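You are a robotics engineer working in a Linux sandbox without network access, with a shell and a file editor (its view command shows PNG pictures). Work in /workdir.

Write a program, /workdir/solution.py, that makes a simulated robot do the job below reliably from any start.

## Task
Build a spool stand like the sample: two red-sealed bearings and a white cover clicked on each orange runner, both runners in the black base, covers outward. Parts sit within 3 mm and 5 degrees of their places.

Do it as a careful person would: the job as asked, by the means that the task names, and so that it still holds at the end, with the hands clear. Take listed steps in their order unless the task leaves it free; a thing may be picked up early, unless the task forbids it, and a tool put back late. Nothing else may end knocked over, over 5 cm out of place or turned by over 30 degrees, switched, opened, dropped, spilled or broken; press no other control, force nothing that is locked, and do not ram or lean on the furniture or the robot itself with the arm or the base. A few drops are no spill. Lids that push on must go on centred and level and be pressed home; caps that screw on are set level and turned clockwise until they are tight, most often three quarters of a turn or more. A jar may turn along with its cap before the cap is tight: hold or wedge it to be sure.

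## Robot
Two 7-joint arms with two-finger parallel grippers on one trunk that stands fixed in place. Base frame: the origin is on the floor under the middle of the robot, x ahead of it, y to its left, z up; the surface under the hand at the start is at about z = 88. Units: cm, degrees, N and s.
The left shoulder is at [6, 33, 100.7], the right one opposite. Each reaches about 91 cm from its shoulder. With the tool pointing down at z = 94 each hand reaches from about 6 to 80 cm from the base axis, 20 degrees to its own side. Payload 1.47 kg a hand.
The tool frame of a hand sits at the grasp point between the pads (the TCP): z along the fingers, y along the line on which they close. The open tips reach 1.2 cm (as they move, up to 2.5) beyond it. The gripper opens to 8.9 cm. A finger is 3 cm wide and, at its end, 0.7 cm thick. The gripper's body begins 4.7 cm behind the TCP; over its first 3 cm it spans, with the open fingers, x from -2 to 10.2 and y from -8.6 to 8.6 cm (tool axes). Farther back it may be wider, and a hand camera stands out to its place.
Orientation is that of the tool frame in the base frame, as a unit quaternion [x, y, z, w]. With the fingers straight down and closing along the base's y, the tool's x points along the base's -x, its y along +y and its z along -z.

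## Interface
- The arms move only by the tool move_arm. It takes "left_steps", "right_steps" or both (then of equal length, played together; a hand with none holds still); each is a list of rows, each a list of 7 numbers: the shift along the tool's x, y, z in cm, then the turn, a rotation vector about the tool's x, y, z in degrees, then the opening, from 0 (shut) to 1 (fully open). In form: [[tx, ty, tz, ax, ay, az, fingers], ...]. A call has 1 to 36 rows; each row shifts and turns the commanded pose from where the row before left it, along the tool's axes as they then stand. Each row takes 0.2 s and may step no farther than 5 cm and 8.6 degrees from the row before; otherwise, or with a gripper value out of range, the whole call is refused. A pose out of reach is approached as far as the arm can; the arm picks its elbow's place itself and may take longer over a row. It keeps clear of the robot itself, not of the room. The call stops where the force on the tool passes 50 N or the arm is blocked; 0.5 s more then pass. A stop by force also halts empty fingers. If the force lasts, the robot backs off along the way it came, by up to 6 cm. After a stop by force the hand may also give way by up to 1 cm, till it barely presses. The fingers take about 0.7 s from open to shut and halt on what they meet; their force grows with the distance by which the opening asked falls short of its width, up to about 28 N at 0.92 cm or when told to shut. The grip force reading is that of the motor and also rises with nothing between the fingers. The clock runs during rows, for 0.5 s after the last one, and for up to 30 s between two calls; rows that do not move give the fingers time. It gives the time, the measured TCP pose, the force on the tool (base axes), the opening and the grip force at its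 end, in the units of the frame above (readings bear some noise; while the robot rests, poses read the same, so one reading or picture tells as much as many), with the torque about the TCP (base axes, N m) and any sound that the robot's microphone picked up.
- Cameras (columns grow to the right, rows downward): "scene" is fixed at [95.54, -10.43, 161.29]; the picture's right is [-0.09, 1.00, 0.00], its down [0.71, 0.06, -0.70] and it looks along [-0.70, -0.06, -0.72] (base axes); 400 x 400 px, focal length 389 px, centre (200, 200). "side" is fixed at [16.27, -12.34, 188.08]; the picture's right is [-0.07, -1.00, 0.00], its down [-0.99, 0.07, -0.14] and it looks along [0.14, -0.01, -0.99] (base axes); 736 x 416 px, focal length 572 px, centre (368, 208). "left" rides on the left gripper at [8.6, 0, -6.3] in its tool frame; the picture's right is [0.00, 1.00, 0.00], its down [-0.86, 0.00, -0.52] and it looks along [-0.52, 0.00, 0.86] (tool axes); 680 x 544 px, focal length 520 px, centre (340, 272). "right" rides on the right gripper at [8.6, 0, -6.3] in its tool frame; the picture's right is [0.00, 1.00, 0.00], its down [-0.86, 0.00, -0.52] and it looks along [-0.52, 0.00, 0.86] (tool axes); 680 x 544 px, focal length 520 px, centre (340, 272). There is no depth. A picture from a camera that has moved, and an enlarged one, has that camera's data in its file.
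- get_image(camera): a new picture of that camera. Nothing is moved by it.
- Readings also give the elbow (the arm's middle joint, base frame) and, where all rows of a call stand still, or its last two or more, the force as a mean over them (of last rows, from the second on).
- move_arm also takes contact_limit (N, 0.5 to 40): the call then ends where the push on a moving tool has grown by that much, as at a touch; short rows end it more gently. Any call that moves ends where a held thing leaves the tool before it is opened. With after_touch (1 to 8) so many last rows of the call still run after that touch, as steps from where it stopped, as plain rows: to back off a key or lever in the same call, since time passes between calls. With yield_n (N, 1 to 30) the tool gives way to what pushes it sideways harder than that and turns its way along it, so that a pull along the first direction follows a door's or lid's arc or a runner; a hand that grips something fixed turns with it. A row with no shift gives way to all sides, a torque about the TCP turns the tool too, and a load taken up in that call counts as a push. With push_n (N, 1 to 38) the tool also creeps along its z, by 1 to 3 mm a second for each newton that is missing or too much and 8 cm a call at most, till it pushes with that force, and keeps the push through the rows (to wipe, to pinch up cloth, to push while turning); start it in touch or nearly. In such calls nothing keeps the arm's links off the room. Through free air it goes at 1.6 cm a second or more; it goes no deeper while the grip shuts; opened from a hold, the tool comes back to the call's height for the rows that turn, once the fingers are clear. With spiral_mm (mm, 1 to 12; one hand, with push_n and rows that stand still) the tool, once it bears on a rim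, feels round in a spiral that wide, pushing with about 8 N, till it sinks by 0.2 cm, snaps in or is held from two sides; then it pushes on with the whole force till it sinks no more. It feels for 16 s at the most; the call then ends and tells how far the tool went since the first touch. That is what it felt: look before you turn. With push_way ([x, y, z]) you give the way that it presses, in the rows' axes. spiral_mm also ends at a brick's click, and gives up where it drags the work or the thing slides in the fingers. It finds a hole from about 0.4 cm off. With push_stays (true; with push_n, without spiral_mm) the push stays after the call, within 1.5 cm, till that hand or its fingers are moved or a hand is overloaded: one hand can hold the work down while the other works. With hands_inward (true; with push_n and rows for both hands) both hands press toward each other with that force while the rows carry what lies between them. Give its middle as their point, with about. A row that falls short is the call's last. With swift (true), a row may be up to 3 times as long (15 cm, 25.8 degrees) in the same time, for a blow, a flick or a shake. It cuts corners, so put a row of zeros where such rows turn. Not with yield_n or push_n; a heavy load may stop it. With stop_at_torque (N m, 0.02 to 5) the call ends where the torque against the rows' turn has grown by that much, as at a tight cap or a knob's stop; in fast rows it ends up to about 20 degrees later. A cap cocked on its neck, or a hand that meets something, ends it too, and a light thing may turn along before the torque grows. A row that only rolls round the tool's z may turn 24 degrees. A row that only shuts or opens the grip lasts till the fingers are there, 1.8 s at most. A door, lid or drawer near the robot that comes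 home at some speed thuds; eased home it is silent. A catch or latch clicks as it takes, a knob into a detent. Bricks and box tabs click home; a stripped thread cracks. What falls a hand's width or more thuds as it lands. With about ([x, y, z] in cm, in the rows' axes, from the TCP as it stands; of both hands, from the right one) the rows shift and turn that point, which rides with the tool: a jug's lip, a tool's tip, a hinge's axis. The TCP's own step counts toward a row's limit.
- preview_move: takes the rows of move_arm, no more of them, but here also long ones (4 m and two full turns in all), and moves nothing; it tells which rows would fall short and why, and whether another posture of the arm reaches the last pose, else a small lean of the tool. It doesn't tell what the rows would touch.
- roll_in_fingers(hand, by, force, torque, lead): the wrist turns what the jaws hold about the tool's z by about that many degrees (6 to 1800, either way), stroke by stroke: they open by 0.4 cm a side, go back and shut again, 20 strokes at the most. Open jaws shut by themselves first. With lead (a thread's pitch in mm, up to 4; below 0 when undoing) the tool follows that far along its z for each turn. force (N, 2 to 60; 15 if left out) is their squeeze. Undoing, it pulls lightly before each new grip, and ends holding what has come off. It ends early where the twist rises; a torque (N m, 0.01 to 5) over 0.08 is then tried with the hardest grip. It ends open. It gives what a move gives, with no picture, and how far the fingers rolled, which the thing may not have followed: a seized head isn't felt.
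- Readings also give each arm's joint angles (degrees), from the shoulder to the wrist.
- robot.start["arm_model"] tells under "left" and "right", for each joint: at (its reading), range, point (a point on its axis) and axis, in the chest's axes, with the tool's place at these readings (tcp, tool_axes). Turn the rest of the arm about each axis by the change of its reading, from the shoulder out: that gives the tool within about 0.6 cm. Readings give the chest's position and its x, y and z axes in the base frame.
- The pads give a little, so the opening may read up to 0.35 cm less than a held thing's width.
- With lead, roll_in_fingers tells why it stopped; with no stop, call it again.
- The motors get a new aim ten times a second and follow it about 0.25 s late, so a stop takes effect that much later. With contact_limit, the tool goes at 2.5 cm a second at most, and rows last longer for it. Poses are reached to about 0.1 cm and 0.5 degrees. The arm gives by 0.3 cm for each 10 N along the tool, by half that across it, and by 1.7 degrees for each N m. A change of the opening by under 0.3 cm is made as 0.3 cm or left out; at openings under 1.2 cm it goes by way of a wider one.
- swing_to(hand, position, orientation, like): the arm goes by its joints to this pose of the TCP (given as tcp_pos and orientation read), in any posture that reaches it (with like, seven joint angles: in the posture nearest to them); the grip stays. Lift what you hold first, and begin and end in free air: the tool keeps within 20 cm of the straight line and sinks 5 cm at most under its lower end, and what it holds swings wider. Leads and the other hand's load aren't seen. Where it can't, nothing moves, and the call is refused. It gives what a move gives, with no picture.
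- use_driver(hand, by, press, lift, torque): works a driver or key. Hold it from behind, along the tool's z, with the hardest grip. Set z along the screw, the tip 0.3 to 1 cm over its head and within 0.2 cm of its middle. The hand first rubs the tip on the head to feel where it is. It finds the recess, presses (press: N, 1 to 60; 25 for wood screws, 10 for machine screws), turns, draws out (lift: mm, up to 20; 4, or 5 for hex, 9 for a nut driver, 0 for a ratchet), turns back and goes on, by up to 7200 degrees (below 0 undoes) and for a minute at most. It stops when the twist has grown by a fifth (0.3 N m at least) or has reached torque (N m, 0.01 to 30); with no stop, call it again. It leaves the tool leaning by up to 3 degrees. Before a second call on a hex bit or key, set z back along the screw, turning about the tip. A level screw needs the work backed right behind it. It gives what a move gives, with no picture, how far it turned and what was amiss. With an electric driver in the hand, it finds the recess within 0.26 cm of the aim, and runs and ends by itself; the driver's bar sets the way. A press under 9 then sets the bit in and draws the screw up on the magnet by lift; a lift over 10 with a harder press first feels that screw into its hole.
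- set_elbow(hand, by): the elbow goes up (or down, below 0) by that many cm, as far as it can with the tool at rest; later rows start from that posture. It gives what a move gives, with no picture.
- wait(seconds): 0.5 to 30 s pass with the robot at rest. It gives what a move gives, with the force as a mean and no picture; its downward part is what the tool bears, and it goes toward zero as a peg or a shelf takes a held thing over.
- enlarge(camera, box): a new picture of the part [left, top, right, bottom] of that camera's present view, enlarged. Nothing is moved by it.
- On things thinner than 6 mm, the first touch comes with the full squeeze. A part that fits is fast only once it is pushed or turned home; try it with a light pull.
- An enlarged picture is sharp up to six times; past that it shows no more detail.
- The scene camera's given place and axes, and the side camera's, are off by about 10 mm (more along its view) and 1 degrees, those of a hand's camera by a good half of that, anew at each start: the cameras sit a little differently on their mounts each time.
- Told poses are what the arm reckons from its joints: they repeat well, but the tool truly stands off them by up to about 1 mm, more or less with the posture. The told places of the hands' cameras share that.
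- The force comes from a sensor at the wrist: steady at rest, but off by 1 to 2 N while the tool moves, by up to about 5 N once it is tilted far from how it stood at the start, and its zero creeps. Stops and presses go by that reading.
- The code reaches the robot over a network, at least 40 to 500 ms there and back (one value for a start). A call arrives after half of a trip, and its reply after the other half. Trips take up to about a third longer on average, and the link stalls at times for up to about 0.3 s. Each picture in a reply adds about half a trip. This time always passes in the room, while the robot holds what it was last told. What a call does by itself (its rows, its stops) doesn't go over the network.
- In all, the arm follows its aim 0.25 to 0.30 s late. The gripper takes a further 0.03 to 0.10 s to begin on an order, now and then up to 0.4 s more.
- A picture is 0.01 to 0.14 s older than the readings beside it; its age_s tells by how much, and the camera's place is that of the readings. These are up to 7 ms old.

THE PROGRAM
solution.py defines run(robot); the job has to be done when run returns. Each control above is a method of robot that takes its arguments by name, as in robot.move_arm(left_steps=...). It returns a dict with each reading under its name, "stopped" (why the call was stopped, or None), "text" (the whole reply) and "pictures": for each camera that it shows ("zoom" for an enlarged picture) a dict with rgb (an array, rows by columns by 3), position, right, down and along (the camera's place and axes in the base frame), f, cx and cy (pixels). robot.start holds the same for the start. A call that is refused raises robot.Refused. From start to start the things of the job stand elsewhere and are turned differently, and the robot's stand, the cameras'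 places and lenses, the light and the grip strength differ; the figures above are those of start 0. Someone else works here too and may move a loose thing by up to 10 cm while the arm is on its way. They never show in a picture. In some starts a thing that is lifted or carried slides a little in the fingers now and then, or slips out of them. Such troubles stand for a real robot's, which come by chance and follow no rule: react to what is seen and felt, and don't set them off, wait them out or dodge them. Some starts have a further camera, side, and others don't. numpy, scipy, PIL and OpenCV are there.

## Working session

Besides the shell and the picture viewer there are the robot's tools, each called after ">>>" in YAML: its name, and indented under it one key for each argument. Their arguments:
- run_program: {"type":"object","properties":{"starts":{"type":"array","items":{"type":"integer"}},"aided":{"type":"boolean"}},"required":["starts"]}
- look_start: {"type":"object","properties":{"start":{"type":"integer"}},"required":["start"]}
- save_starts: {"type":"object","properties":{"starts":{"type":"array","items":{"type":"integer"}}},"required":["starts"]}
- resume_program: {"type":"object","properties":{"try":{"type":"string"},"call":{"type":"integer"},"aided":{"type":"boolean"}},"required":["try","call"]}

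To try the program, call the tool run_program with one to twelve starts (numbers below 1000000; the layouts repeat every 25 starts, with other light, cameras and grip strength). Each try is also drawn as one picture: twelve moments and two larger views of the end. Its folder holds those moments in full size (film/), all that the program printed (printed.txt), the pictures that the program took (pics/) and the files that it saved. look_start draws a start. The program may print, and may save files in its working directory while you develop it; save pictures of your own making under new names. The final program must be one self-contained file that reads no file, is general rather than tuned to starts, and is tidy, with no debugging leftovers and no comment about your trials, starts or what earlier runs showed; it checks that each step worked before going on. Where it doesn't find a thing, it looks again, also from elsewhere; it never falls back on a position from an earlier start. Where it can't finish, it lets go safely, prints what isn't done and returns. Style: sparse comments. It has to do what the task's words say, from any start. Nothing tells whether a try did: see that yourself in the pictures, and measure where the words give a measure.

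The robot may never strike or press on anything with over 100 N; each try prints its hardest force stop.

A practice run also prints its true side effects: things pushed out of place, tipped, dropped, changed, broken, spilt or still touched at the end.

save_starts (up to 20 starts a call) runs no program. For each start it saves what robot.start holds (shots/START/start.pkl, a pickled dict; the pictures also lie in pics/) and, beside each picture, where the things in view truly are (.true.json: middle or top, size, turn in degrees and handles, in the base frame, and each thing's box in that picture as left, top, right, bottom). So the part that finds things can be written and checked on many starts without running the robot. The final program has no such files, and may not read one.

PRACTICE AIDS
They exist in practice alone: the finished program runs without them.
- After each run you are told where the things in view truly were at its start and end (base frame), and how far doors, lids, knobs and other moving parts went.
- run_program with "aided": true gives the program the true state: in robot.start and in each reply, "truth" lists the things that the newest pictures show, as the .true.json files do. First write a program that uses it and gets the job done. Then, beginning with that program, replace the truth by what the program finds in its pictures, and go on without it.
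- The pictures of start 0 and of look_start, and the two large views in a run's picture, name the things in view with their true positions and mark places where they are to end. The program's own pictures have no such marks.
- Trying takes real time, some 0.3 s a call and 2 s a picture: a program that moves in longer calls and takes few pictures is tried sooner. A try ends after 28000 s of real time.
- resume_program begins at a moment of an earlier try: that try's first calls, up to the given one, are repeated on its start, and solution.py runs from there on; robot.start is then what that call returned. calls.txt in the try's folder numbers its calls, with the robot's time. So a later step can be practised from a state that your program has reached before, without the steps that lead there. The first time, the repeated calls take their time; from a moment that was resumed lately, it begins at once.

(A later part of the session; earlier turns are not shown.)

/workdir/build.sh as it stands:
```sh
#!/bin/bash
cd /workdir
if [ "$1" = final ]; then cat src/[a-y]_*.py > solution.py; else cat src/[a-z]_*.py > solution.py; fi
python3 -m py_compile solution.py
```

>>> run_program:
  starts: [6000,6001,6002,6003,6004,6005,6006,6007,6008,6009,6010,6011]
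  aided: false

```text
start 6000: the program ran to its end; ended at 642 s after 318 calls; force stops 0; side effects: none; picture: runs/031_start6000/film.png
truly, at the start (base frame, cm): stand base middle [40.3, -16.2, 88.7], turned 86.0 degrees; runner middle [29.6, -0.4, 89.1], turned -116.0 degrees; red-sealed bearing middle [31.6, -43.3, 88.3], turned 8.0 degrees; red-sealed bearing middle [27.3, 17.2, 88.3], turned 62.0 degrees; runner middle [44.8, 10.0, 89.1], turned -91.0 degrees; red-sealed bearing middle [37.9, -1.5, 88.3], turned -121.0 degrees; red-sealed bearing middle [29.1, -14.8, 88.3], turned 55.0 degrees; runner cover middle [28.6, -24.6, 88.5], turned 41.0 degrees; runner cover middle [54.6, -18.4, 88.5], turned -14.0 degrees; sample stand middle [40.7, -47.0, 90.8], turned -110.0 degrees; spares case latch middle [55.6, 17.0, 96.5], slid to 0.0 (shut 0.0, open 2.6); spares case lid middle [61.6, 12.7, 97.7], turned to -0.0 degrees (shut 0.0, open 96.0); spares case middle [61.4, 12.9, 92.4], turned -125.0 degrees; printer door middle [74.3, -2.1, 105.3], turned to 57.1 degrees (shut 0.0, open 100.0); printed pulley middle [64.5, -31.2, 88.5], turned -90.0 degrees; ball bearing middle [66.3, -40.4, 88.3], turned -90.0 degrees
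truly, at the end (base frame, cm): stand base middle [40.5, -16.1, 88.7], turned 86.0 degrees; runner middle [38.4, -16.0, 90.8], turned -94.0 degrees; red-sealed bearing middle [42.9, -12.1, 92.4], turned -94.0 degrees; red-sealed bearing middle [37.9, -20.2, 92.4], turned 86.0 degrees; runner middle [42.5, -16.3, 90.8], turned 86.0 degrees; red-sealed bearing middle [38.5, -11.8, 92.4], turned -94.0 degrees; red-sealed bearing middle [42.4, -20.5, 92.4], turned -91.0 degrees; runner cover middle [43.6, -16.3, 91.3], turned 86.0 degrees; runner cover middle [37.3, -15.9, 91.3], turned -94.0 degrees; blue plug middle [29.6, 44.9, 88.5], turned -90.0 degrees; sample stand middle [40.7, -47.0, 90.8], turned -110.0 degrees; spares case latch middle [55.6, 17.0, 96.5], slid to 0.0 (shut 0.0, open 2.6); steel parts dish middle [63.5, 36.5, 90.1], turned -90.0 degrees; spares case lid middle [61.6, 12.7, 97.7], turned to -0.0 degrees (shut 0.0, open 96.0); printed pulley middle [64.5, -31.2, 88.5], turned -90.0 degrees; spares case middle [61.4, 12.9, 92.4], turned -125.0 degrees
truly, parts that move: spares case latch slides from 0 (shut) to 26 (open) mm: 0 at the start, 0 to 0 on the way, 0 at the end; spares case lid turns from 0 (shut) to 96 (open) degrees: -0 at the start, -0 to -0 on the way, -0 at the end; printer door turns from 0 (shut) to 100 (open) degrees: 57.1 at the start, 57.1 to 57.1 on the way, 57.1 at the end; upper lamp neck turns from -25 (shut) to 25 (open) degrees: 0 at the start, 0 to 0 on the way, 0 at the end; right belt tension knob turns from 0 (shut) to 180 (open) degrees: 180 at the start, 180 to 180 on the way, 180 at the end; black screwdriver trigger slides from 0 (shut) to 5 (open) mm: -0 at the start, -0 to -0 on the way, -0 at the end; bit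 case lid turns from 0 (shut) to 110 (open) degrees: -0 at the start, -0 to -0 on the way, -0 at the end
Setback: the right hand missed a bearing.

start 6001: the program ran to its end; ended at 678 s after 305 calls; force stops 0; side effects: none; picture: runs/031_start6001/film.png
truly, at the start (base frame, cm): stand base middle [67.1, -10.5, 88.7], turned -150.0 degrees; runner middle [53.5, 0.9, 89.1], turned 64.0 degrees; red-sealed bearing middle [54.5, -9.3, 88.3], turned -112.0 degrees; red-sealed bearing middle [82.0, -1.3, 88.3], turned -41.0 degrees; runner middle [63.0, 7.6, 89.1], turned -88.0 degrees; red-sealed bearing middle [49.1, -15.2, 88.3], turned 158.0 degrees; red-sealed bearing middle [69.3, 8.0, 88.3], turned 156.0 degrees; runner cover middle [54.1, -27.1, 88.5], turned -105.0 degrees; runner cover middle [67.8, -28.0, 88.5], turned 33.0 degrees; sample stand middle [60.9, -42.9, 90.8], turned -119.0 degrees
truly, at the end (base frame, cm): stand base middle [67.2, -10.5, 88.7], turned -151.0 degrees; runner middle [68.2, -12.3, 90.8], turned 29.0 degrees; red-sealed bearing middle [71.9, -10.3, 92.4], turned -151.0 degrees; red-sealed bearing middle [62.5, -10.7, 92.4], turned 29.0 degrees; runner middle [66.2, -8.7, 90.8], turned -151.0 degrees; red-sealed bearing middle [64.7, -14.4, 92.4], turned -151.0 degrees; red-sealed bearing middle [69.8, -6.6, 92.4], turned -151.0 degrees; runner cover middle [68.8, -13.2, 91.3], turned 29.0 degrees; runner cover middle [65.7, -7.8, 91.3], turned -151.0 degrees; sample stand middle [60.9, -42.9, 90.8], turned -119.0 degrees
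truly, parts that move: spares case latch slides from 0 (shut) to 26 (open) mm: 0 at the start, 0 to 0 on the way, 0 at the end; spares case lid turns from 0 (shut) to 96 (open) degrees: -0 at the start, -0 to -0 on the way, -0 at the end; printer door turns from 0 (shut) to 100 (open) degrees: 57.1 at the start, 57.1 to 57.1 on the way, 57.1 at the end; lamp key slides from 0 (shut) to 2 (open) mm: -0 at the start, -0 to -0 on the way, -0 at the end
Setback: the right hand missed a bearing.

start 6002: the program ran to its end; ended at 508 s after 262 calls; force stops 1, the hardest at 50 N; side effects: none; picture: runs/031_start6002/film.png
truly, at the start (base frame, cm): stand base middle [53.0, -19.0, 88.7], turned -1.0 degrees; runner middle [33.6, 19.6, 89.1], turned -127.0 degrees; red-sealed bearing middle [33.7, -18.5, 88.3], turned 28.0 degrees; red-sealed bearing middle [49.3, 2.9, 88.3], turned 44.0 degrees; runner middle [45.4, 13.3, 89.1], turned -108.0 degrees; red-sealed bearing middle [39.6, -18.3, 88.3], turned 5.0 degrees; red-sealed bearing middle [39.1, 2.9, 88.3], turned 96.0 degrees; runner cover middle [42.4, -3.8, 88.5], turned -7.0 degrees; runner cover middle [57.8, -6.5, 88.5], turned -3.0 degrees; spares case latch middle [60.6, 22.0, 96.5], slid to 0.0 (shut 0.0, open 2.6); spares case lid middle [66.6, 17.7, 97.7], turned to -0.0 degrees (shut 0.0, open 96.0); sample stand middle [39.6, -39.3, 90.8], turned -146.0 degrees; spares case middle [66.4, 17.9, 92.4], turned -125.0 degrees; printer door middle [79.3, 2.9, 105.3], turned to 57.1 degrees (shut 0.0, open 100.0)
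truly, at the end (base frame, cm): stand base middle [53.1, -19.0, 88.7], turned -1.0 degrees; runner middle [53.1, -16.9, 90.8], turned 179.0 degrees; red-sealed bearing middle [57.3, -21.3, 92.4], turned 178.0 degrees; red-sealed bearing middle [48.9, -16.8, 92.4], turned -1.0 degrees; runner middle [53.1, -21.1, 90.8], turned -1.0 degrees; red-sealed bearing middle [48.9, -21.1, 92.4], turned 179.0 degrees; red-sealed bearing middle [57.3, -16.9, 92.4], turned 179.0 degrees; runner cover middle [53.2, -15.9, 91.3], turned 179.0 degrees; runner cover middle [53.0, -22.2, 91.3], turned -1.0 degrees; sample stand middle [39.6, -39.3, 90.8], turned -146.0 degrees; spares case latch middle [60.6, 22.0, 96.5], slid to 0.0 (shut 0.0, open 2.6); spares case lid middle [66.6, 17.7, 97.7], turned to -0.0 degrees (shut 0.0, open 96.0)
truly, parts that move: spares case latch slides from 0 (shut) to 26 (open) mm: 0 at the start, 0 to 0 on the way, 0 at the end; spares case lid turns from 0 (shut) to 96 (open) degrees: -0 at the start, -0 to -0 on the way, -0 at the end; printer door turns from 0 (shut) to 100 (open) degrees: 57.1 at the start, 57.1 to 57.1 on the way, 57.1 at the end; upper lamp neck turns from -25 (shut) to 25 (open) degrees: 0 at the start, 0 to 0 on the way, 0 at the end; lamp key slides from 0 (shut) to 2 (open) mm: -0 at the start, -0 to -0 on the way, -0 at the end; bit case lid turns from 0 (shut) to 110 (open) degrees: -0 at the start, -0 to -0 on the way, -0 at the end; lower lamp neck turns from -60 (shut) to 60 (open) degrees: 0 at the start, 0 to 0 on the way, 0 at the end
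Setback: a cover has moved.

start 6003: the program ran to its end; ended at 892 s after 396 calls; force stops 0; side effects: none; picture: runs/031_start6003/film.png
truly, at the start (base frame, cm): stand base middle [70.1, -9.1, 88.7], turned -17.0 degrees; runner middle [55.2, -0.7, 89.1], turned 179.0 degrees; red-sealed bearing middle [49.2, -12.0, 88.3], turned 30.0 degrees; red-sealed bearing middle [76.6, -20.0, 88.3], turned 12.0 degrees; runner middle [65.6, 10.1, 89.1], turned -109.0 degrees; red-sealed bearing middle [53.2, 13.2, 88.3], turned -118.0 degrees; red-sealed bearing middle [56.0, -27.4, 88.3], turned 63.0 degrees; runner cover middle [72.4, -25.5, 88.5], turned -2.0 degrees; runner cover middle [62.7, -22.7, 88.5], turned -90.0 degrees
truly, at the end (base frame, cm): stand base middle [57.4, -19.9, 88.7], turned -15.0 degrees; runner middle [57.9, -17.9, 90.8], turned 165.0 degrees; red-sealed bearing middle [62.0, -18.9, 92.4], turned -15.0 degrees; red-sealed bearing middle [60.9, -23.1, 92.4], turned 165.0 degrees; runner middle [56.8, -21.9, 90.8], turned -15.0 degrees; red-sealed bearing middle [53.8, -16.7, 92.4], turned 165.0 degrees; red-sealed bearing middle [52.7, -21.0, 92.4], turned 165.0 degrees; runner cover middle [56.6, -22.9, 91.3], turned -15.0 degrees; runner cover middle [58.2, -16.9, 91.3], turned 165.0 degrees; blue plug middle [54.7, 49.9, 88.5], turned -90.0 degrees
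truly, parts that move: spares case latch slides from 0 (shut) to 26 (open) mm: 0 at the start, 0 to 0 on the way, 0 at the end; spares case lid turns from 0 (shut) to 96 (open) degrees: -0 at the start, -0 to -0 on the way, -0 at the end; printer door turns from 0 (shut) to 100 (open) degrees: 57.1 at the start, 57.1 to 57.1 on the way, 57.1 at the end; lamp key slides from 0 (shut) to 2 (open) mm: -0 at the start, -0 to -0 on the way, -0 at the end; black screwdriver trigger slides from 0 (shut) to 5 (open) mm: -0 at the start, -0 to -0 on the way, -0 at the end; bit case lid turns from 0 (shut) to 110 (open) degrees: -0 at the start, -0 to -0 on the way, -0 at the end
Setback: a base cannot be found.
Setback: a base cannot be found.

start 6004: the program ran to its end; ended at 560 s after 280 calls; force stops 0; side effects: none; picture: runs/031_start6004/film.png
truly, at the start (base frame, cm): stand base middle [60.4, -9.8, 88.7], turned -90.0 degrees; runner middle [36.1, 5.4, 89.1], turned -111.0 degrees; red-sealed bearing middle [49.0, -24.6, 88.3], turned 96.0 degrees; red-sealed bearing middle [47.3, -29.0, 88.3], turned 169.0 degrees; runner middle [47.9, 10.6, 89.1], turned -86.0 degrees; red-sealed bearing middle [47.8, -8.9, 88.3], turned 117.0 degrees; red-sealed bearing middle [53.0, 0.1, 88.3], turned -50.0 degrees; runner cover middle [34.5, -21.7, 88.5], turned -84.0 degrees; runner cover middle [36.8, -8.2, 88.5], turned -99.0 degrees; spares case latch middle [60.6, 22.0, 96.5], slid to 0.0 (shut 0.0, open 2.6); sample stand middle [43.4, -41.3, 90.8], turned -103.0 degrees; spares case lid middle [66.6, 17.7, 97.7], turned to -0.0 degrees (shut 0.0, open 96.0); spares case middle [66.4, 17.9, 92.4], turned -125.0 degrees; printer door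 middle [79.3, 2.9, 105.3], turned to 57.1 degrees (shut 0.0, open 100.0)
truly, at the end (base frame, cm): stand base middle [60.5, -9.8, 88.7], turned -90.0 degrees; runner middle [58.5, -9.8, 90.8], turned -90.0 degrees; red-sealed bearing middle [62.7, -14.0, 92.4], turned -89.0 degrees; red-sealed bearing middle [62.7, -5.6, 92.4], turned 91.0 degrees; runner middle [62.6, -9.8, 90.8], turned 91.0 degrees; red-sealed bearing middle [58.4, -5.6, 92.4], turned 91.0 degrees; red-sealed bearing middle [58.4, -14.0, 92.4], turned 90.0 degrees; runner cover middle [63.7, -9.7, 91.3], turned 91.0 degrees; runner cover middle [57.4, -9.8, 91.3], turned -90.0 degrees; sample stand middle [43.4, -41.3, 90.8], turned -103.0 degrees; blue plug middle [34.7, 49.9, 88.5], turned -90.0 degrees; spares case latch middle [60.6, 22.0, 96.5], slid to 0.0 (shut 0.0, open 2.6); spares case lid middle [66.6, 17.7, 97.7], turned to -0.0 degrees (shut 0.0, open 96.0)
truly, parts that move: spares case latch slides from 0 (shut) to 26 (open) mm: 0 at the start, 0 to 0 on the way, 0 at the end; spares case lid turns from 0 (shut) to 96 (open) degrees: -0 at the start, -0 to -0 on the way, -0 at the end; printer door turns from 0 (shut) to 100 (open) degrees: 57.1 at the start, 57.1 to 57.1 on the way, 57.1 at the end; black screwdriver trigger slides from 0 (shut) to 5 (open) mm: -0 at the start, -0 to -0 on the way, -0 at the end; bit case lid turns from 0 (shut) to 110 (open) degrees: -0 at the start, -0 to -0 on the way, -0 at the end

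start 6005: the program ran to its end; ended at 602 s after 306 calls; force stops 0; side effects: none; picture: runs/031_start6005/film.png
truly, at the start (base frame, cm): stand base middle [80.0, -11.2, 88.7], turned 56.0 degrees; runner middle [56.0, -0.3, 89.1], turned -96.0 degrees; red-sealed bearing middle [54.6, 8.9, 88.3], turned -9.0 degrees; red-sealed bearing middle [70.2, -15.7, 88.3], turned 168.0 degrees; runner middle [62.8, 13.8, 89.1], turned -107.0 degrees; red-sealed bearing middle [65.3, -1.3, 88.3], turned -129.0 degrees; red-sealed bearing middle [56.6, -12.9, 88.3], turned 72.0 degrees; runner cover middle [53.2, -32.3, 88.5], turned -68.0 degrees; runner cover middle [72.4, -24.4, 88.5], turned 157.0 degrees
truly, at the end (base frame, cm): stand base middle [65.3, -17.9, 88.7], turned 55.0 degrees; runner middle [67.0, -19.0, 90.8], turned 55.0 degrees; red-sealed bearing middle [69.4, -15.6, 92.4], turned -125.0 degrees; red-sealed bearing middle [61.1, -20.1, 92.4], turned -125.0 degrees; runner middle [63.5, -16.7, 90.8], turned -125.0 degrees; red-sealed bearing middle [64.7, -22.6, 92.4], turned 55.0 degrees; red-sealed bearing middle [65.9, -13.2, 92.4], turned 55.0 degrees; runner cover middle [62.7, -16.1, 91.3], turned -125.0 degrees; runner cover middle [67.8, -19.6, 91.3], turned 55.0 degrees; blue plug middle [54.7, 49.9, 88.5], turned -90.0 degrees; sample stand middle [66.9, -41.6, 90.8], turned -123.0 degrees
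truly, parts that move: spares case latch slides from 0 (shut) to 26 (open) mm: 0 at the start, 0 to 0 on the way, 0 at the end; spares case lid turns from 0 (shut) to 96 (open) degrees: -0 at the start, -0 to -0 on the way, -0 at the end; printer door turns from 0 (shut) to 100 (open) degrees: 57.1 at the start, 57.1 to 57.1 on the way, 57.1 at the end
Setback: the right hand missed a cover.

start 6006: the program ran to its end; ended at 567 s after 271 calls; force stops 1, the hardest at 50 N; side effects: none; picture: runs/031_start6006/film.png
truly, at the start (base frame, cm): stand base middle [48.8, -8.1, 88.7], turned 157.0 degrees; runner middle [33.9, 13.6, 89.1], turned 83.0 degrees; red-sealed bearing middle [48.8, 23.1, 88.3], turned -154.0 degrees; red-sealed bearing middle [33.0, -18.1, 88.3], turned 36.0 degrees; runner middle [45.0, 10.5, 89.1], turned -106.0 degrees; red-sealed bearing middle [38.7, -29.1, 88.3], turned -3.0 degrees; red-sealed bearing middle [33.8, 1.8, 88.3], turned 3.0 degrees; runner cover middle [33.5, -8.9, 88.5], turned 43.0 degrees; runner cover middle [48.2, -23.4, 88.5], turned 27.0 degrees; spares case latch middle [60.6, 22.0, 96.5], slid to 0.0 (shut 0.0, open 2.6); spares case lid middle [66.6, 17.7, 97.7], turned to -0.0 degrees (shut 0.0, open 96.0); spares case middle [66.4, 17.9, 92.4], turned -125.0 degrees; sample stand middle [45.0, -39.6, 90.8], turned -110.0 degrees; blue plug middle [34.7, 49.9, 88.5], turned -90.0 degrees
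truly, at the end (base frame, cm): stand base middle [48.9, -7.9, 88.7], turned 157.0 degrees; runner middle [49.7, -6.0, 90.8], turned 157.0 degrees; red-sealed bearing middle [45.8, -4.3, 92.4], turned 157.0 degrees; red-sealed bearing middle [44.1, -8.2, 92.4], turned -23.0 degrees; runner middle [48.0, -9.8, 90.8], turned -23.0 degrees; red-sealed bearing middle [51.8, -11.5, 92.4], turned -23.0 degrees; red-sealed bearing middle [53.5, -7.6, 92.4], turned 157.0 degrees; runner cover middle [50.1, -5.0, 91.3], turned 157.0 degrees; runner cover middle [47.6, -10.7, 91.3], turned -23.0 degrees; sample stand middle [45.0, -39.6, 90.8], turned -110.0 degrees; blue plug middle [34.7, 49.9, 88.5], turned -90.0 degrees; spares case latch middle [60.6, 22.0, 96.5], slid to 0.0 (shut 0.0, open 2.6); spares case lid middle [66.6, 17.7, 97.7], turned to -0.0 degrees (shut 0.0, open 96.0)
truly, parts that move: spares case latch slides from 0 (shut) to 26 (open) mm: 0 at the start, 0 to 0 on the way, 0 at the end; spares case lid turns from 0 (shut) to 96 (open) degrees: -0 at the start, -0 to -0 on the way, -0 at the end; printer door turns from 0 (shut) to 100 (open) degrees: 57.1 at the start, 57.1 to 57.1 on the way, 57.1 at the end; side camera turns from -40 (shut) to 40 (open) degrees: -0 at the start, -0 to -0 on the way, -0 at the end

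start 6007: the program ran to its end; ended at 589 s after 301 calls; force stops 0; side effects: none; picture: runs/031_start6007/film.png
truly, at the start (base frame, cm): stand base middle [77.2, -11.7, 88.7], turned -98.0 degrees; runner middle [53.8, -8.7, 89.1], turned -108.0 degrees; red-sealed bearing middle [63.8, -20.6, 88.3], turned -38.0 degrees; red-sealed bearing middle [67.3, -15.8, 88.3], turned -44.0 degrees; runner middle [64.0, -6.3, 89.1], turned -103.0 degrees; red-sealed bearing middle [56.3, 15.6, 88.3], turned 51.0 degrees; red-sealed bearing middle [65.6, 12.7, 88.3], turned -105.0 degrees; runner cover middle [54.8, -22.3, 88.5], turned 177.0 degrees; runner cover middle [64.2, -33.0, 88.5], turned -176.0 degrees
truly, at the end (base frame, cm): stand base middle [65.2, -17.8, 88.7], turned -98.0 degrees; runner middle [67.3, -18.0, 90.8], turned 82.0 degrees; red-sealed bearing middle [67.9, -13.9, 92.4], turned -98.0 degrees; red-sealed bearing middle [66.8, -22.2, 92.4], turned 82.0 degrees; runner middle [63.1, -17.5, 90.8], turned -98.0 degrees; red-sealed bearing middle [63.6, -13.3, 92.4], turned 82.0 degrees; red-sealed bearing middle [62.4, -21.6, 92.4], turned 83.0 degrees; runner cover middle [68.3, -18.2, 91.3], turned 82.0 degrees; runner cover middle [62.1, -17.3, 91.3], turned -98.0 degrees; blue plug middle [54.7, 44.9, 88.5], turned -90.0 degrees
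truly, parts that move: printer door turns from 0 (shut) to 100 (open) degrees: 57.1 at the start, 57.1 to 57.1 on the way, 57.1 at the end; spares case latch slides from 0 (shut) to 26 (open) mm: 0 at the start, 0 to 0 on the way, 0 at the end; spares case lid turns from 0 (shut) to 96 (open) degrees: -0 at the start, -0 to -0 on the way, -0 at the end; black screwdriver trigger slides from 0 (shut) to 5 (open) mm: -0 at the start, -0 to -0 on the way, -0 at the end

start 6008: the program ran to its end; ended at 687 s after 320 calls; force stops 0; side effects: none; picture: runs/031_start6008/film.png
truly, at the start (base frame, cm): stand base middle [68.3, -8.3, 88.7], turned -6.0 degrees; runner middle [55.9, 10.2, 89.1], turned -100.0 degrees; red-sealed bearing middle [55.6, -4.1, 88.3], turned 67.0 degrees; red-sealed bearing middle [65.5, -22.5, 88.3], turned -140.0 degrees; runner middle [69.4, 10.7, 89.1], turned -100.0 degrees; red-sealed bearing middle [68.5, -34.3, 88.3], turned -32.0 degrees; red-sealed bearing middle [55.0, -9.6, 88.3], turned 102.0 degrees; runner cover middle [56.6, -21.3, 88.5], turned -87.0 degrees; runner cover middle [76.1, -22.8, 88.5], turned -100.0 degrees; sample stand middle [58.5, -39.8, 90.8], turned -116.0 degrees
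truly, at the end (base frame, cm): stand base middle [63.1, -12.0, 88.7], turned -6.0 degrees; runner middle [62.9, -14.1, 90.8], turned -5.0 degrees; red-sealed bearing middle [58.7, -13.8, 92.4], turned 175.0 degrees; red-sealed bearing middle [67.5, -10.3, 92.4], turned 174.0 degrees; runner middle [63.3, -10.0, 90.8], turned 174.0 degrees; red-sealed bearing middle [59.1, -9.5, 92.4], turned -6.0 degrees; red-sealed bearing middle [67.0, -14.6, 92.4], turned 175.0 degrees; runner cover middle [62.8, -15.1, 91.3], turned -5.0 degrees; runner cover middle [63.4, -8.9, 91.3], turned 174.0 degrees; sample stand middle [58.5, -39.8, 90.8], turned -116.0 degrees; blue plug middle [54.6, 49.9, 88.5], turned -90.0 degrees
truly, parts that move: spares case latch slides from 0 (shut) to 26 (open) mm: 0 at the start, 0 to 0 on the way, 0 at the end; spares case lid turns from 0 (shut) to 96 (open) degrees: -0 at the start, -0 to -0 on the way, -0 at the end
Setback: a bearing has moved.

start 6009: the program ran to its end; ended at 795 s after 345 calls; force stops 1, the hardest at 50 N; side effects: none; picture: runs/031_start6009/film.png
truly, at the start (base frame, cm): stand base middle [51.2, -6.5, 88.7], turned 57.0 degrees; runner middle [35.4, 15.9, 89.1], turned 73.0 degrees; red-sealed bearing middle [37.4, -10.1, 88.3], turned 62.0 degrees; red-sealed bearing middle [38.7, -3.6, 88.3], turned -101.0 degrees; runner middle [47.6, 13.6, 89.1], turned -75.0 degrees; red-sealed bearing middle [38.0, 1.2, 88.3], turned 158.0 degrees; red-sealed bearing middle [57.0, -19.0, 88.3], turned 125.0 degrees; runner cover middle [34.2, -24.8, 88.5], turned -73.0 degrees; runner cover middle [45.4, -25.1, 88.5], turned 116.0 degrees; spares case latch middle [60.6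, 22.0, 96.5], slid to 0.0 (shut 0.0, open 2.6); sample stand middle [47.1, -41.9, 90.8], turned -125.0 degrees; spares case lid middle [66.6, 17.7, 97.7], turned to -0.0 degrees (shut 0.0, open 96.0); spares case middle [66.4, 17.9, 92.4], turned -125.0 degrees; printed pulley middle [69.5, -26.2, 88.5], turned -90.0 degrees; printed pulley middle [71.0, -22.0, 88.5], turned -90.0 degrees
truly, at the end (base frame, cm): stand base middle [51.1, -6.4, 88.7], turned 57.0 degrees; runner middle [49.4, -5.4, 90.8], turned -123.0 degrees; red-sealed bearing middle [50.6, -11.1, 92.4], turned 58.0 degrees; red-sealed bearing middle [47.0, -8.9, 92.4], turned 57.0 degrees; runner middle [52.8, -7.5, 90.8], turned 57.0 degrees; red-sealed bearing middle [51.5, -1.8, 92.4], turned 57.0 degrees; red-sealed bearing middle [55.1, -4.1, 92.4], turned -123.0 degrees; runner cover middle [48.5, -4.8, 91.3], turned -123.0 degrees; runner cover middle [53.7, -8.1, 91.3], turned 57.0 degrees; blue plug middle [34.6, 49.9, 88.5], turned -90.0 degrees; sample stand middle [47.1, -41.9, 90.8], turned -125.0 degrees; spares case latch middle [60.6, 22.0, 96.5], slid to 0.0 (shut 0.0, open 2.6); spares case lid middle [66.6, 17.7, 97.7], turned to -0.0 degrees (shut 0.0, open 96.0)
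truly, parts that move: spares case latch slides from 0 (shut) to 26 (open) mm: 0 at the start, 0 to 0 on the way, 0 at the end; spares case lid turns from 0 (shut) to 96 (open) degrees: -0 at the start, -0 to -0 on the way, -0 at the end; printer door turns from 0 (shut) to 100 (open) degrees: 57.1 at the start, 57.1 to 57.1 on the way, 57.1 at the end; right belt tension knob turns from 0 (shut) to 180 (open) degrees: 180 at the start, 180 to 180 on the way, 180 at the end; black screwdriver trigger slides from 0 (shut) to 5 (open) mm: -0 at the start, -0 to -0 on the way, -0 at the end; bit case lid turns from 0 (shut) to 110 (open) degrees: -0 at the start, -0 to -0 on the way, -0 at the end
Setback: a cover slipped out of the right hand.
Setback: a bearing slipped out of the right hand.
Setback: a bearing slipped out of the right hand.

start 6010: the program ran to its end; ended at 723 s after 314 calls; force stops 0; side effects: none; picture: runs/031_start6010/film.png
truly, at the start (base frame, cm): stand base middle [68.0, -7.0, 88.7], turned -90.0 degrees; runner middle [79.9, -4.3, 89.1], turned 87.0 degrees; red-sealed bearing middle [70.1, -20.4, 88.3], turned 159.0 degrees; red-sealed bearing middle [64.1, 17.9, 88.3], turned -20.0 degrees; runner middle [57.8, 1.8, 89.1], turned -90.0 degrees; red-sealed bearing middle [57.0, -8.4, 88.3], turned -169.0 degrees; red-sealed bearing middle [52.5, -15.1, 88.3], turned -139.0 degrees; runner cover middle [53.6, -26.5, 88.5], turned -84.0 degrees; runner cover middle [62.3, -22.4, 88.5], turned 66.0 degrees; blue plug middle [54.7, 49.9, 88.5], turned -90.0 degrees
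truly, at the end (base frame, cm): stand base middle [63.4, -11.9, 88.7], turned -90.0 degrees; runner middle [61.3, -11.9, 90.8], turned -90.0 degrees; red-sealed bearing middle [61.2, -7.7, 92.4], turned 90.0 degrees; red-sealed bearing middle [61.2, -16.1, 92.4], turned 90.0 degrees; runner middle [65.4, -11.8, 90.8], turned 90.0 degrees; red-sealed bearing middle [65.5, -16.0, 92.4], turned 90.0 degrees; red-sealed bearing middle [65.5, -7.6, 92.4], turned 90.0 degrees; runner cover middle [66.5, -11.8, 91.3], turned 90.0 degrees; runner cover middle [60.2, -11.9, 91.3], turned -90.0 degrees; blue plug middle [54.7, 49.9, 88.5], turned -90.0 degrees
truly, parts that move: spares case latch slides from 0 (shut) to 26 (open) mm: 0 at the start, 0 to 0 on the way, 0 at the end; spares case lid turns from 0 (shut) to 96 (open) degrees: -0 at the start, -0 to -0 on the way, -0 at the end; printer door turns from 0 (shut) to 100 (open) degrees: 57.1 at the start, 57.1 to 57.1 on the way, 57.1 at the end; black screwdriver trigger slides from 0 (shut) to 5 (open) mm: -0 at the start, -0 to -0 on the way, -0 at the end

start 6011: the program ran to its end; ended at 524 s after 272 calls; force stops 0; side effects: none; picture: runs/031_start6011/film.png
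truly, at the start (base frame, cm): stand base middle [65.3, -12.3, 88.7], turned -87.0 degrees; runner middle [49.3, 12.4, 89.1], turned 23.0 degrees; red-sealed bearing middle [60.3, 8.0, 88.3], turned -135.0 degrees; red-sealed bearing middle [65.5, 4.6, 88.3], turned -111.0 degrees; runner middle [50.6, -1.0, 89.1], turned -102.0 degrees; red-sealed bearing middle [52.3, -15.0, 88.3], turned 30.0 degrees; red-sealed bearing middle [74.2, -11.6, 88.3], turned -60.0 degrees; runner cover middle [50.5, -30.1, 88.5], turned 53.0 degrees; runner cover middle [66.8, -27.5, 88.5], turned 175.0 degrees
truly, at the end (base frame, cm): stand base middle [65.3, -12.3, 88.7], turned -87.0 degrees; runner middle [49.3, 12.3, 89.1], turned 23.0 degrees; red-sealed bearing middle [44.8, 12.3, 89.2], turned -107.0 degrees; red-sealed bearing middle [52.5, 15.5, 89.2], turned 99.0 degrees; runner middle [50.6, -1.0, 89.1], turned -102.0 degrees; red-sealed bearing middle [49.4, -20.4, 88.3], turned 23.0 degrees; red-sealed bearing middle [74.2, -11.6, 88.3], turned -60.0 degrees; runner cover middle [49.8, -29.5, 88.5], turned 60.0 degrees; runner cover middle [66.8, -27.3, 88.5], turned 175.0 degrees; blue plug middle [49.7, 44.9, 88.5], turned -90.0 degrees; sample stand middle [58.9, -46.8, 90.8], turned -116.0 degrees
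truly, parts that move: printer door turns from 0 (shut) to 100 (open) degrees: 57.1 at the start, 57.1 to 57.1 on the way, 57.1 at the end; spares case latch slides from 0 (shut) to 26 (open) mm: 0 at the start, 0 to 0 on the way, 0 at the end; spares case lid turns from 0 (shut) to 96 (open) degrees: -0 at the start, -0 to -0 on the way, -0 at the end; lamp key slides from 0 (shut) to 2 (open) mm: -0 at the start, -0 to -0 on the way, -0 at the end
Setback: the right hand missed a bearing.
Setback: a bearing has moved.
Setback: the right hand missed a cover.
Setback: the right hand missed a cover.
Setback: the right hand missed a cover.
Setback: the right hand missed a cover.
Setback: the right hand missed a cover.
Setback: the right hand missed a cover.
Setback: the right hand missed a cover.
Setback: the right hand missed a cover.
Setback: the right hand missed a cover.
Setback: the right hand missed a cover.
Setback: the right hand missed a cover.
Setback: the right hand missed a cover.
Setback: the right hand missed a cover.
Not finished, as the work no longer gets on: 2 bearing(s) not mounted, 2 cover(s) not mounted, 2 runner(s) not mounted.
```

```bash
cd /workdir && ls runs/031_start6011 && ls runs/031_start6011/pics | wc -l && cat runs/031_start6011/printed.txt | head -30 && wc -l runs/031_start6011/calls.txt && sed -n 1,5p runs/031_start6011/calls.txt | cut -c1-250
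```

```text
calls.txt
film
film.png
pics
printed.txt
solution.py
112
Setback: the right hand missed a bearing.
Setback: a bearing has moved.
Setback: the right hand missed a cover.
Setback: the right hand missed a cover.
Setback: the right hand missed a cover.
Setback: the right hand missed a cover.
Setback: the right hand missed a cover.
Setback: the right hand missed a cover.
Setback: the right hand missed a cover.
Setback: the right hand missed a cover.
Setback: the right hand missed a cover.
Setback: the right hand missed a cover.
Setback: the right hand missed a cover.
Setback: the right hand missed a cover.
Setback: the right hand missed a cover.
Not finished, as the work no longer gets on: 2 bearing(s) not mounted, 2 cover(s) not mounted, 2 runner(s) not mounted.
272 runs/031_start6011/calls.txt
1 7.8 s move_arm
2 10.4 s swing_to
3 16.1 s move_arm
4 16.3 s get_image
5 18.5 s move_arm
```

View /workdir/runs/031_start6011/film.png

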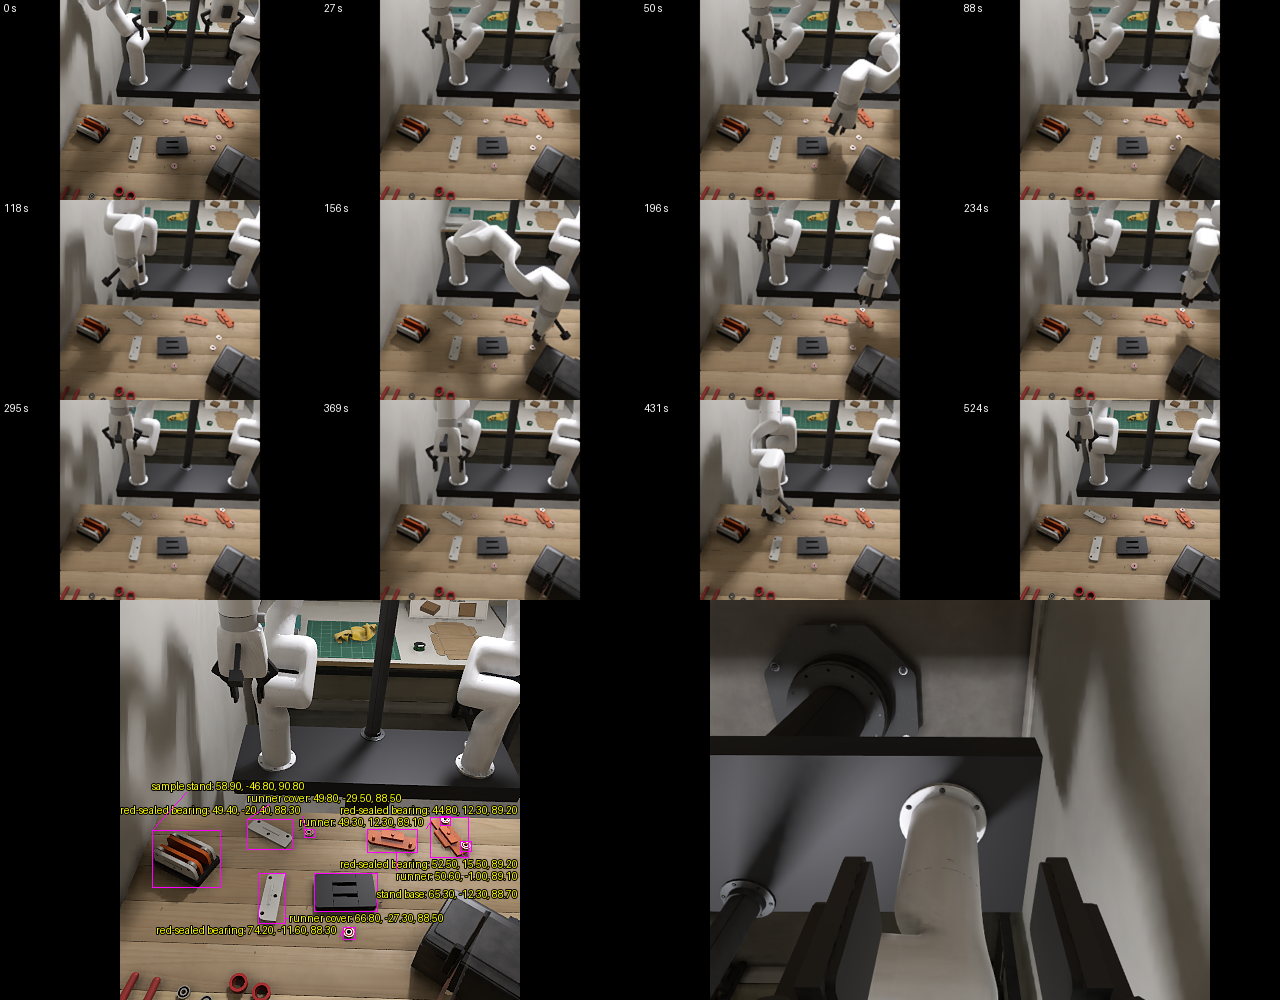

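```bash
cd /workdir && cp solution.py solution_final031.py && cp -r src src_bak031 && ./build.sh && grep -n "missed" src/*.py && cat src/z_dev.py | head -120
```

```text
src/c_arm.py:308:            self.fail(self.aim, f'missed a {part.kind}')


# ---- development hooks
import pickle, time, sys, traceback
np.set_printoptions(suppress=True, precision=2, linewidth=200)
_log = open('log.txt', 'w'); _views = []; _fits = []; _print = print
def print(*a):
    _print(*a, file=_log, flush=True)
    if str(a[0]).startswith(('Setback', 'Not', 'Done')): _print(*a)
def _f(T): return f"({T[0,3]:.2f},{T[1,3]:.2f},{T[2,3]:.2f} y{heading(T[:3,0]):.1f} t{angle_between(T[:3,2],UP):.1f})"
def _d(a):
    if isinstance(a, Arm): return a.side[0].upper()
    if isinstance(a, Part): return a.kind + _f(a.pose)
    if isinstance(a, Grip): return f'grip(w{a.width:.2f} lean{a.lean} x{a.tool[0,3]:.1f})'
    if isinstance(a, np.ndarray) and a.shape == (4, 4): return _f(a)
    return a if isinstance(a, str) else ''
_call = Link.__call__; _n = [0]; _over = [-99]; _chains = {}
def _c(self, control, **k):
    r = _call(self, control, **k); _n[0] += 1
    if control in ('move_arm', 'swing_to', 'set_elbow'):
        for h in ('left', 'right'):
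            if h + '_steps' in k or k.get('hand') == h:
                ex = {a: v for a, v in r.items() if not a.startswith(('left', 'right', 'chest', 'stopped')) and a not in ('text', 'pictures', 'truth', 'time', 'stops so far')}
                st = r['stopped'] or ''
                st = 'TOUCH' if 'as much as was asked' in st else st[:130]
                T = frame(Rotation.from_quat(r[h+'_orientation']).as_matrix(), r[h+'_tcp_pos']); j = r[h+'_joint angles']
                _over[0] = max(_over[0], _chains[h].overhang(np.array(j)) if h == 'right' else -99)
                if any('leant' in a or 'touch' in a for a in ex): _print('LEANT', _n[0], ex)
                print(f"      #{_n[0]} {r['time']} {control[:5]} {h[0]} {_f(T)} F{r[h+'_wrist_force']} w{r[h+'_grip_width']} j7={j[6]:.0f} e{r[h+'_elbow'][1]:.0f},{r[h+'_elbow'][2]:.0f}", k.get('contact_limit', k.get('push_n', '')), st, ex or '')
                if not r['stopped'] and any(w in r['text'] for w in ('short', 'commanded')): print('      TEXT', [l[:260] for l in r['text'].split('\n') if 'short' in l or 'commanded' in l or 'reach' in l])
    if 'truth' in r and r['truth'] and control in ('get_image',): _truth[0] = r['truth']
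    return r
_truth = [None]
Link.__call__ = _c
def _wrap(cls, name):
    fn = getattr(cls, name)
    def w(self, *a, **k):
        print('>', name, *[_d(x) for x in a]); out = fn(self, *a, **k)
        if name in ('calibrate',): print('  cam', a[0].correction[:3, 3], rotvec(a[0].correction), 'table', round(a[0].table, 3))
        if name == 'take_stock': print('  edge', self.floor.edge, *[_d(p) for p in self.parts]); cv2.imwrite('floor.png', np.uint8(np.minimum(self.relief().heights * 16, 255))[::-1, ::-1])
        return out
    setattr(cls, name, w)
for _m in 'take_stock calibrate pick put_down drag search mount click_cover find put_aside hand_over place_base stand_up bring_near turn_over straighten topple free_ends slide_free'.split():
    if hasattr(Builder, _m): _wrap(Builder, _m)
_view = Workshop.view
def _v(self, arm, *a, **k):
    v = _view(self, arm, *a, **k); v.n = _n[0]; return v
Workshop.view = _v
_best = best_fit
def best_fit(view, shape, guesses, *a, **k):
    fit = _best(view, shape, guesses, *a, **k); who = sys._getframe(1).f_code.co_name.replace('fitted', 'refit')
    if who != 'detect' and hasattr(view, 'n'):
        d = inv(guesses[0]) @ fit.pose
        print(f'    fit#{view.n} {who} {_f(fit.pose)} d{d[:3,3]}{rotvec(d)} s{fit.score:.2f} n{fit.count}')
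        im = cv2.cvtColor(np.asarray(view.picture['rgb'], np.uint8), cv2.COLOR_RGB2BGR)
        for u in view.project(apply(fit.pose, visible_edges(view, shape, fit.pose)[0])): cv2.circle(im, tuple(int(x) for x in np.rint(u)), 1, (255, 0, 0), -1)
        if fit.count:
            for u in fit.targets: cv2.circle(im, tuple(int(x) for x in np.rint(u)), 1, (0, 255, 0), -1)
        cv2.imwrite(f'fit{view.n:04d}.jpg', im, [1, 88])
        _fits.append(dict(n=view.n, who=who, pic={**view.picture, 'rgb': cv2.imencode('.png', np.asarray(view.picture['rgb'], np.uint8))[1]}, pose=view.pose, wood=view.wood, blockers=(view.blockers.solids,), shape=(shape.solids, shape.marks), guesses=guesses, a=a, k=k, out=fit.pose))
    return fit
_restarted = restarted
def restarted(fit, distance, *a):
    out = _restarted(fit, distance, *a)
    if distance != 0.2 and out.score > fit.score + 0.05: print(f'    restart s{fit.score:.2f} -> s{out.score:.2f} {_f(out.pose)}')
    return out
_sits = Builder.sits
def _s(self, view, holder, seat, item):
    out = _sits(self, view, holder, seat, item); print('    sits', seat, out, *_last); _last.clear(); return out
Builder.sits = _s
_last = []; _init = Fit.__init__
def _i(self, view, shape, guess, *a, **k):
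    _init(self, view, shape, guess, *a, **k)
    if sys._getframe(1).f_code.co_name == 'sits':
        d = inv(guess) @ self.pose; _last.append(f's{self.score:.2f} n{self.count} d{apply(d, shape.centre) - shape.centre}{norm(rotvec(d)):.1f}')
Fit.__init__ = _i
def _judge(truth):
    T = truth['things'] if isinstance(truth, dict) else truth
    by = lambda n: [t for t in T if t['name'] == n]
    if not by('stand base'): return _print('JUDGE no base')
    b = by('stand base')[0]; B = inv(shift(*b['centre'][:2], 88) @ turn(z=b['yaw'])); out = []
    for n, want in (('runner', (0, 2.05, 2.77)), ('runner cover', (0, 3.1, 3.34)), ('red-sealed bearing', (4.215, 2.15, 4.45))):
        out.append([round(float(norm(abs(apply(B, t['centre'])) - want)), 2) for t in by(n)])
    _print('JUDGE', out)
import os
_start = int(os.getcwd().split('start')[-1]) if 'start' in os.getcwd() else 0
_rng = np.random.default_rng(_start); _held = {}
_drops = {'fastened': 1 + _start % 9, 'cover': int(_rng.integers(1, 8)), 'bearing': int(_rng.integers(1, 14)), 'runner': int(_rng.integers(1, 5)), 'base': int(_rng.integers(1, 5))} if 1000 <= _start < 2000 else {}
_move = Arm.move
def _m(self, *a, **k):
    out = _move(self, *a, **k)
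    if self.load:
        key = 'fastened' if self.load.fastened else self.load.kind
        _held[key] = _held.get(key, 0) + 1
        if _held[key] == _drops.get(key):
            print('FORCED', key, _d(self.load)); o = self.asked_opening
            self.set_opening(self.opening + 1.5); self.set_opening(o); self.check_load()
    return out
Arm.move = _m
_explore = Workshop.explore
def _e(self):
    _explore(self)
    if 3000 <= _start < 4000:
        part = min(self.all('runner' if _start % 2 else 'cover'), key=lambda p: norm(p.centre[:2] - (45, 0)))
        aside = self.put_aside
        def mirrored(arm):
            arm.hold = arm.hold @ shift(z=PLATE) @ turn(y=180); aside(arm)
        self.put_aside = mirrored
        for _ in range(3):
            try:
                if not part.lost: self.turn_over(part)
            except Trouble as t: print('Setback in flip', t)
        del self.put_aside
        print('FORCED flip done')
Workshop.explore = _e
_run = run
def run(robot):
    _chains.update(right=Chain(robot.start, 'right'), left=Chain(robot.start, 'left'))
    try:
        _run(robot)
```

```bash
cd /workdir && cat src/d_table.py
```

```text
# ---------------------------------------------------------------- room on the table

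@functools.lru_cache(maxsize=64)
def hand_points(opening):
    """Points on the underside of the hand (tool frame), and the room that each should have around it."""
    inner, tip = opening / 2, tip_reach(opening)
    fingers = [(x, side * (inner + out), z) for side in (-1, 1) for x in np.linspace(-1.5, 1.5, 7)
               for out, z in ((0.1, tip), (0.7, tip), (1.3, tip - 1.9), (1.6, tip - 4.5))]
    body = [(x, y, z) for x in (-2.5, 2.5) for y in np.linspace(-inner - 4.4, inner + 4.4, 7) for z in (-4.5, -8)]
    camera = [(x, y, z) for x in (5, 8, 10.8) for y in (-3, 0, 3) for z in (-4.6, -8)]
    wrist = [(x, y, z) for x, y in circle((0, 0), 6.5, 10) for z in (-11, -16, -22)]
    points = np.array(fingers + body + camera + wrist)
    return points, np.arange(len(points)) >= len(fingers)


def footprint(points, spacing):
    """Points along the outline that these points have from above."""
    hull = cv2.convexHull(np.float32(points[:, :2]))[:, 0]
    return along_curve(hull, hull, spacing)[0]


class Floorplan:
    """Heights over the table top. Space counts as free only where wood has been seen through it."""

    CORNER, CELL, CELLS, TALL = np.array([5.0, -70.0]), 0.25, (420, 520), 12

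    def __init__(self):
        self.coarse = np.full((self.CELLS[0] // 4, self.CELLS[1] // 4), self.TALL, np.float32)
        self.edge = None

    def height(self, point):
        cell = np.floor(point[:2] - self.CORNER).astype(int)
        return self.coarse[tuple(np.clip(cell, 0, np.array(self.coarse.shape) - 1))]

    def carve(self, view, shapes, table):
        def disc(radius):
            return cv2.getStructuringElement(cv2.MORPH_ELLIPSE, (2 * radius + 1,) * 2)

        free = np.uint8((view.likeness['wood'] > 0.5) & view.lit)
        free = cv2.morphologyEx(free, cv2.MORPH_OPEN, disc(4))
        for shape in shapes:
            free |= cv2.dilate(np.uint8(view.mask(shape)), disc(5))
        free = cv2.erode(cv2.dilate(free, disc(6)), disc(9))
        spots = self.CORNER + np.indices(self.coarse.shape).reshape(2, -1).T + 0.5
        for height in range(self.TALL):
            pixels = view.project(level(spots, table + height))
            seen = (view.inside(pixels, 3) & (view.sample(free, pixels) > 0)).reshape(self.coarse.shape)
            self.coarse[seen] = np.minimum(self.coarse[seen], height)
        wood = ndimage.binary_opening(self.coarse == 0, np.ones((3, 9)))
        if wood.any():
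            self.edge = self.CORNER[0] + np.percentile(wood.argmax(0)[wood.any(0)], 25)


class Relief:
    """The floor plan with these shapes standing on it."""

    def __init__(self, plan, shapes):
        self.plan = plan
        self.heights = np.kron(plan.coarse, np.ones((4, 4), np.float32))
        x, y = np.indices(plan.CELLS) * plan.CELL + plan.CORNER[:, None, None]
        self.heights[(self.heights == plan.TALL) & ((x > plan.edge + 40) | (abs(y) > 46))] = 40
        front = int((plan.edge + 2 - plan.CORNER[0]) / plan.CELL)
        self.heights[:front] = 0
        for _, points in sorted((solid for shape in shapes for solid in shape.solids), key=lambda s: s[1][:, 2].max()):
            outline = np.int32(np.column_stack(self.cells(points))[:, ::-1])
            cv2.fillConvexPoly(self.heights, cv2.convexHull(outline.copy()), float(points[:, 2].max() - TABLE))
        self.widened = [cv2.dilate(self.heights, cv2.getStructuringElement(cv2.MORPH_ELLIPSE, (size, size)))
                        for size in (1, 3, 7, 11, 27)]
        bare = self.heights == 0
        bare[:front] = False
        self.distances = ndimage.distance_transform_edt(bare) * plan.CELL

    def cells(self, points):
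        cells = np.floor((np.asarray(points)[..., :2] - self.plan.CORNER) / self.plan.CELL).astype(int)
        return tuple(np.moveaxis(np.clip(cells, 0, np.array(self.plan.CELLS) - 1), -1, 0))

    def room(self, points):
        """Distance from each point to the nearest thing or to the table's edge."""
        return self.distances[self.cells(points)]

    def buried(self, points, widening, above=0.0):
        heights = self.widened[widening][self.cells(points)]
        return (points[:, 2] - TABLE < heights + above) & ((heights > 0) | (points[:, 2] < TABLE - 0.3))

    def crowding(self, tool, opening):
        """0 where the hand has ample room, above 10 where it may touch something."""
        points, bulky = hand_points(opening)
        points = apply(tool, points)
        fingers, body = points[~bulky], points[bulky]
        hits = np.count_nonzero(self.buried(points, 0)) + np.count_nonzero(body[:, 2] < TABLE + 1)
        return ((10 + hits if hits else 0) + 2 * self.buried(fingers, 1).any() + 0.5 * self.buried(fingers, 2).any()
                + 2 * self.buried(body, 3, 0.5).any() + 0.7 * self.buried(body, 4, 0.5).any())

    def passable(self, way, opening, carried):
        points = np.vstack([hand_points(opening)[0], carried])
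        return not self.buried(np.vstack([apply(tool, points) for tool in way]), 2, 0.8).any()

    def free_poses(self, part, gap, yaws):
        """Poses at which the part, resting as it does now, keeps this gap to everything else."""
        centre = shift(*-part.centre[:2]) @ part.pose
        outline = footprint(apply(centre, part.shape.points), 1.2)
        outline = level(np.vstack([outline, outline / 2]), 0)
        spots = np.argwhere(self.distances[::8, ::8] > gap) * 8 * self.plan.CELL + self.plan.CORNER
        for yaw in yaws:
            fits = self.room(spots[:, None] + apply(turn(z=yaw), outline)[:, :2]).min(1) > gap
            turned = turn(z=yaw) @ centre
            yield from (shift(*spot) @ turned for spot in spots[fits])


# ---------------------------------------------------------------- grips

FINGER_GAP = 0.04


class Grip:
    """A way to take a resting part: `tool` is the hand's pose in the part's frame."""

    def __init__(self, part, spot, yaw, width, lean=0, cost=0.0):
        self.width, self.lean, self.cost = width, lean, cost + abs(lean) / 12
        self.opening = min(width + 1.1, FULL_OPENING)
        # Leaning fingers meet the part near their lower corner.
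        along = 1.3 * np.clip(lean / 20, -1, 1)
        rise = (1.5 - abs(along)) * np.sin(np.radians(abs(lean))) - 0.08 * bool(lean)
        self.tool = (inv(part.pose) @ shift(*spot) @ shift(z=rise) @ turn(z=yaw) @ DOWN @ turn(y=lean)
                     @ shift(along, 0, -tip_reach(width)))


def grips_across(part, places, leans):
    """Grips across a long part, at these distances from its middle."""
    yaw, floor = heading(part.pose[:3, 0]), part.shape.lowest(part.pose)
    floor = max(floor, TABLE) if part.askew else floor
    flat = shift(*part.pose[:2, 3], floor) @ turn(z=yaw)
    solids = [points for _, points in part.shape.at(inv(flat) @ part.pose).solids]
    depths = (5.2,) if part.kind == 'base' else (2.6, 2.0, 1.4) if part.askew else (2.6,)
    for x, depth in itertools.product(places, depths):
        between = np.vstack([s for s in solids if s[:, 0].min() < x + 1.4 and s[:, 0].max() > x - 1.4])
        low, high = between.min(0), between.max(0)
        spot = apply(flat, (x, (low[1] + high[1]) / 2, max(FINGER_GAP, high[2] - depth)))
        for flip, lean in itertools.product((0, 180), leans):
            yield Grip(part, spot, yaw + flip, high[1] - low[1], lean, abs(x) / 4 + depths[0] - depth)


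def bearing_grips(part, leans):
    """One that lies askew is best taken across its level diameter, with the camera on the side that it faces."""
    spot = part.centre + (0, 0, FINGER_GAP - BEARING_HEIGHT / 2)
    ways = [(lean, 0, 0) for lean in leans]
    if part.askew:
        ways += [(0, aside, rise) for aside in (0, -1, 1) for rise in (0, 0.3) if aside or rise]
    for yaw, (lean, aside, rise) in itertools.product(range(0, 360, 15), ways):
        away, across, _ = part.pose[:3, 2] @ turn(z=yaw)[:3, :3]
        cost = abs(aside) + 2 * rise + 5 * abs(across) + 3 * max(away, 0)
        yield Grip(part, apply(shift(*spot) @ turn(z=yaw), (aside, 0, rise)), yaw, 2 * BEARING_RADIUS, lean, cost)


def grips_for(part, leans=(0,)):
    if part.kind == 'bearing':
        return list(bearing_grips(part, leans))
    places = (0, -1, 1) if part.kind == 'runner' else (0, -1.2, 1.2, -2.6, 2.6)
    grips = list(grips_across(part, (*places, -4.2, 4.2) if part.askew else places, leans))
    if part.kind == 'runner' and not part.mounted and part.pose[2, 2] > 0.99:
        block = apply(part.pose, (0, 1.0, PLATE + 0.12))
        grips += [Grip(part, block, heading(part.pose[:3, 1]) + flip, 5.16, lean, 1.0)
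                  for flip in (0, 180) for lean in leans]
    return grips


def end_grips(part):
    return list(grips_across(part, (-4.2, 4.2), (0,)))


def edge_grip(x, flip, thickness=THICKNESS):
    """The hand's pose on a runner or cover, from its upper edge and across its thickness."""
    return shift(x, 3.6 if thickness > PLATE else 4.85, thickness / 2) @ turn(x=90) @ turn(z=flip)


def cheapest(options, enough=np.inf, most=500):
    """The option of least cost. Each is (first estimate, function giving what comes on top, choice)."""
    best, least = None, enough
    for estimate, rest, choice in sorted(options, key=lambda option: option[0])[:most]:
        if estimate >= least:
            break
        cost = estimate + rest()
        if cost < least:
            best, least = choice, cost
    return best, least
```

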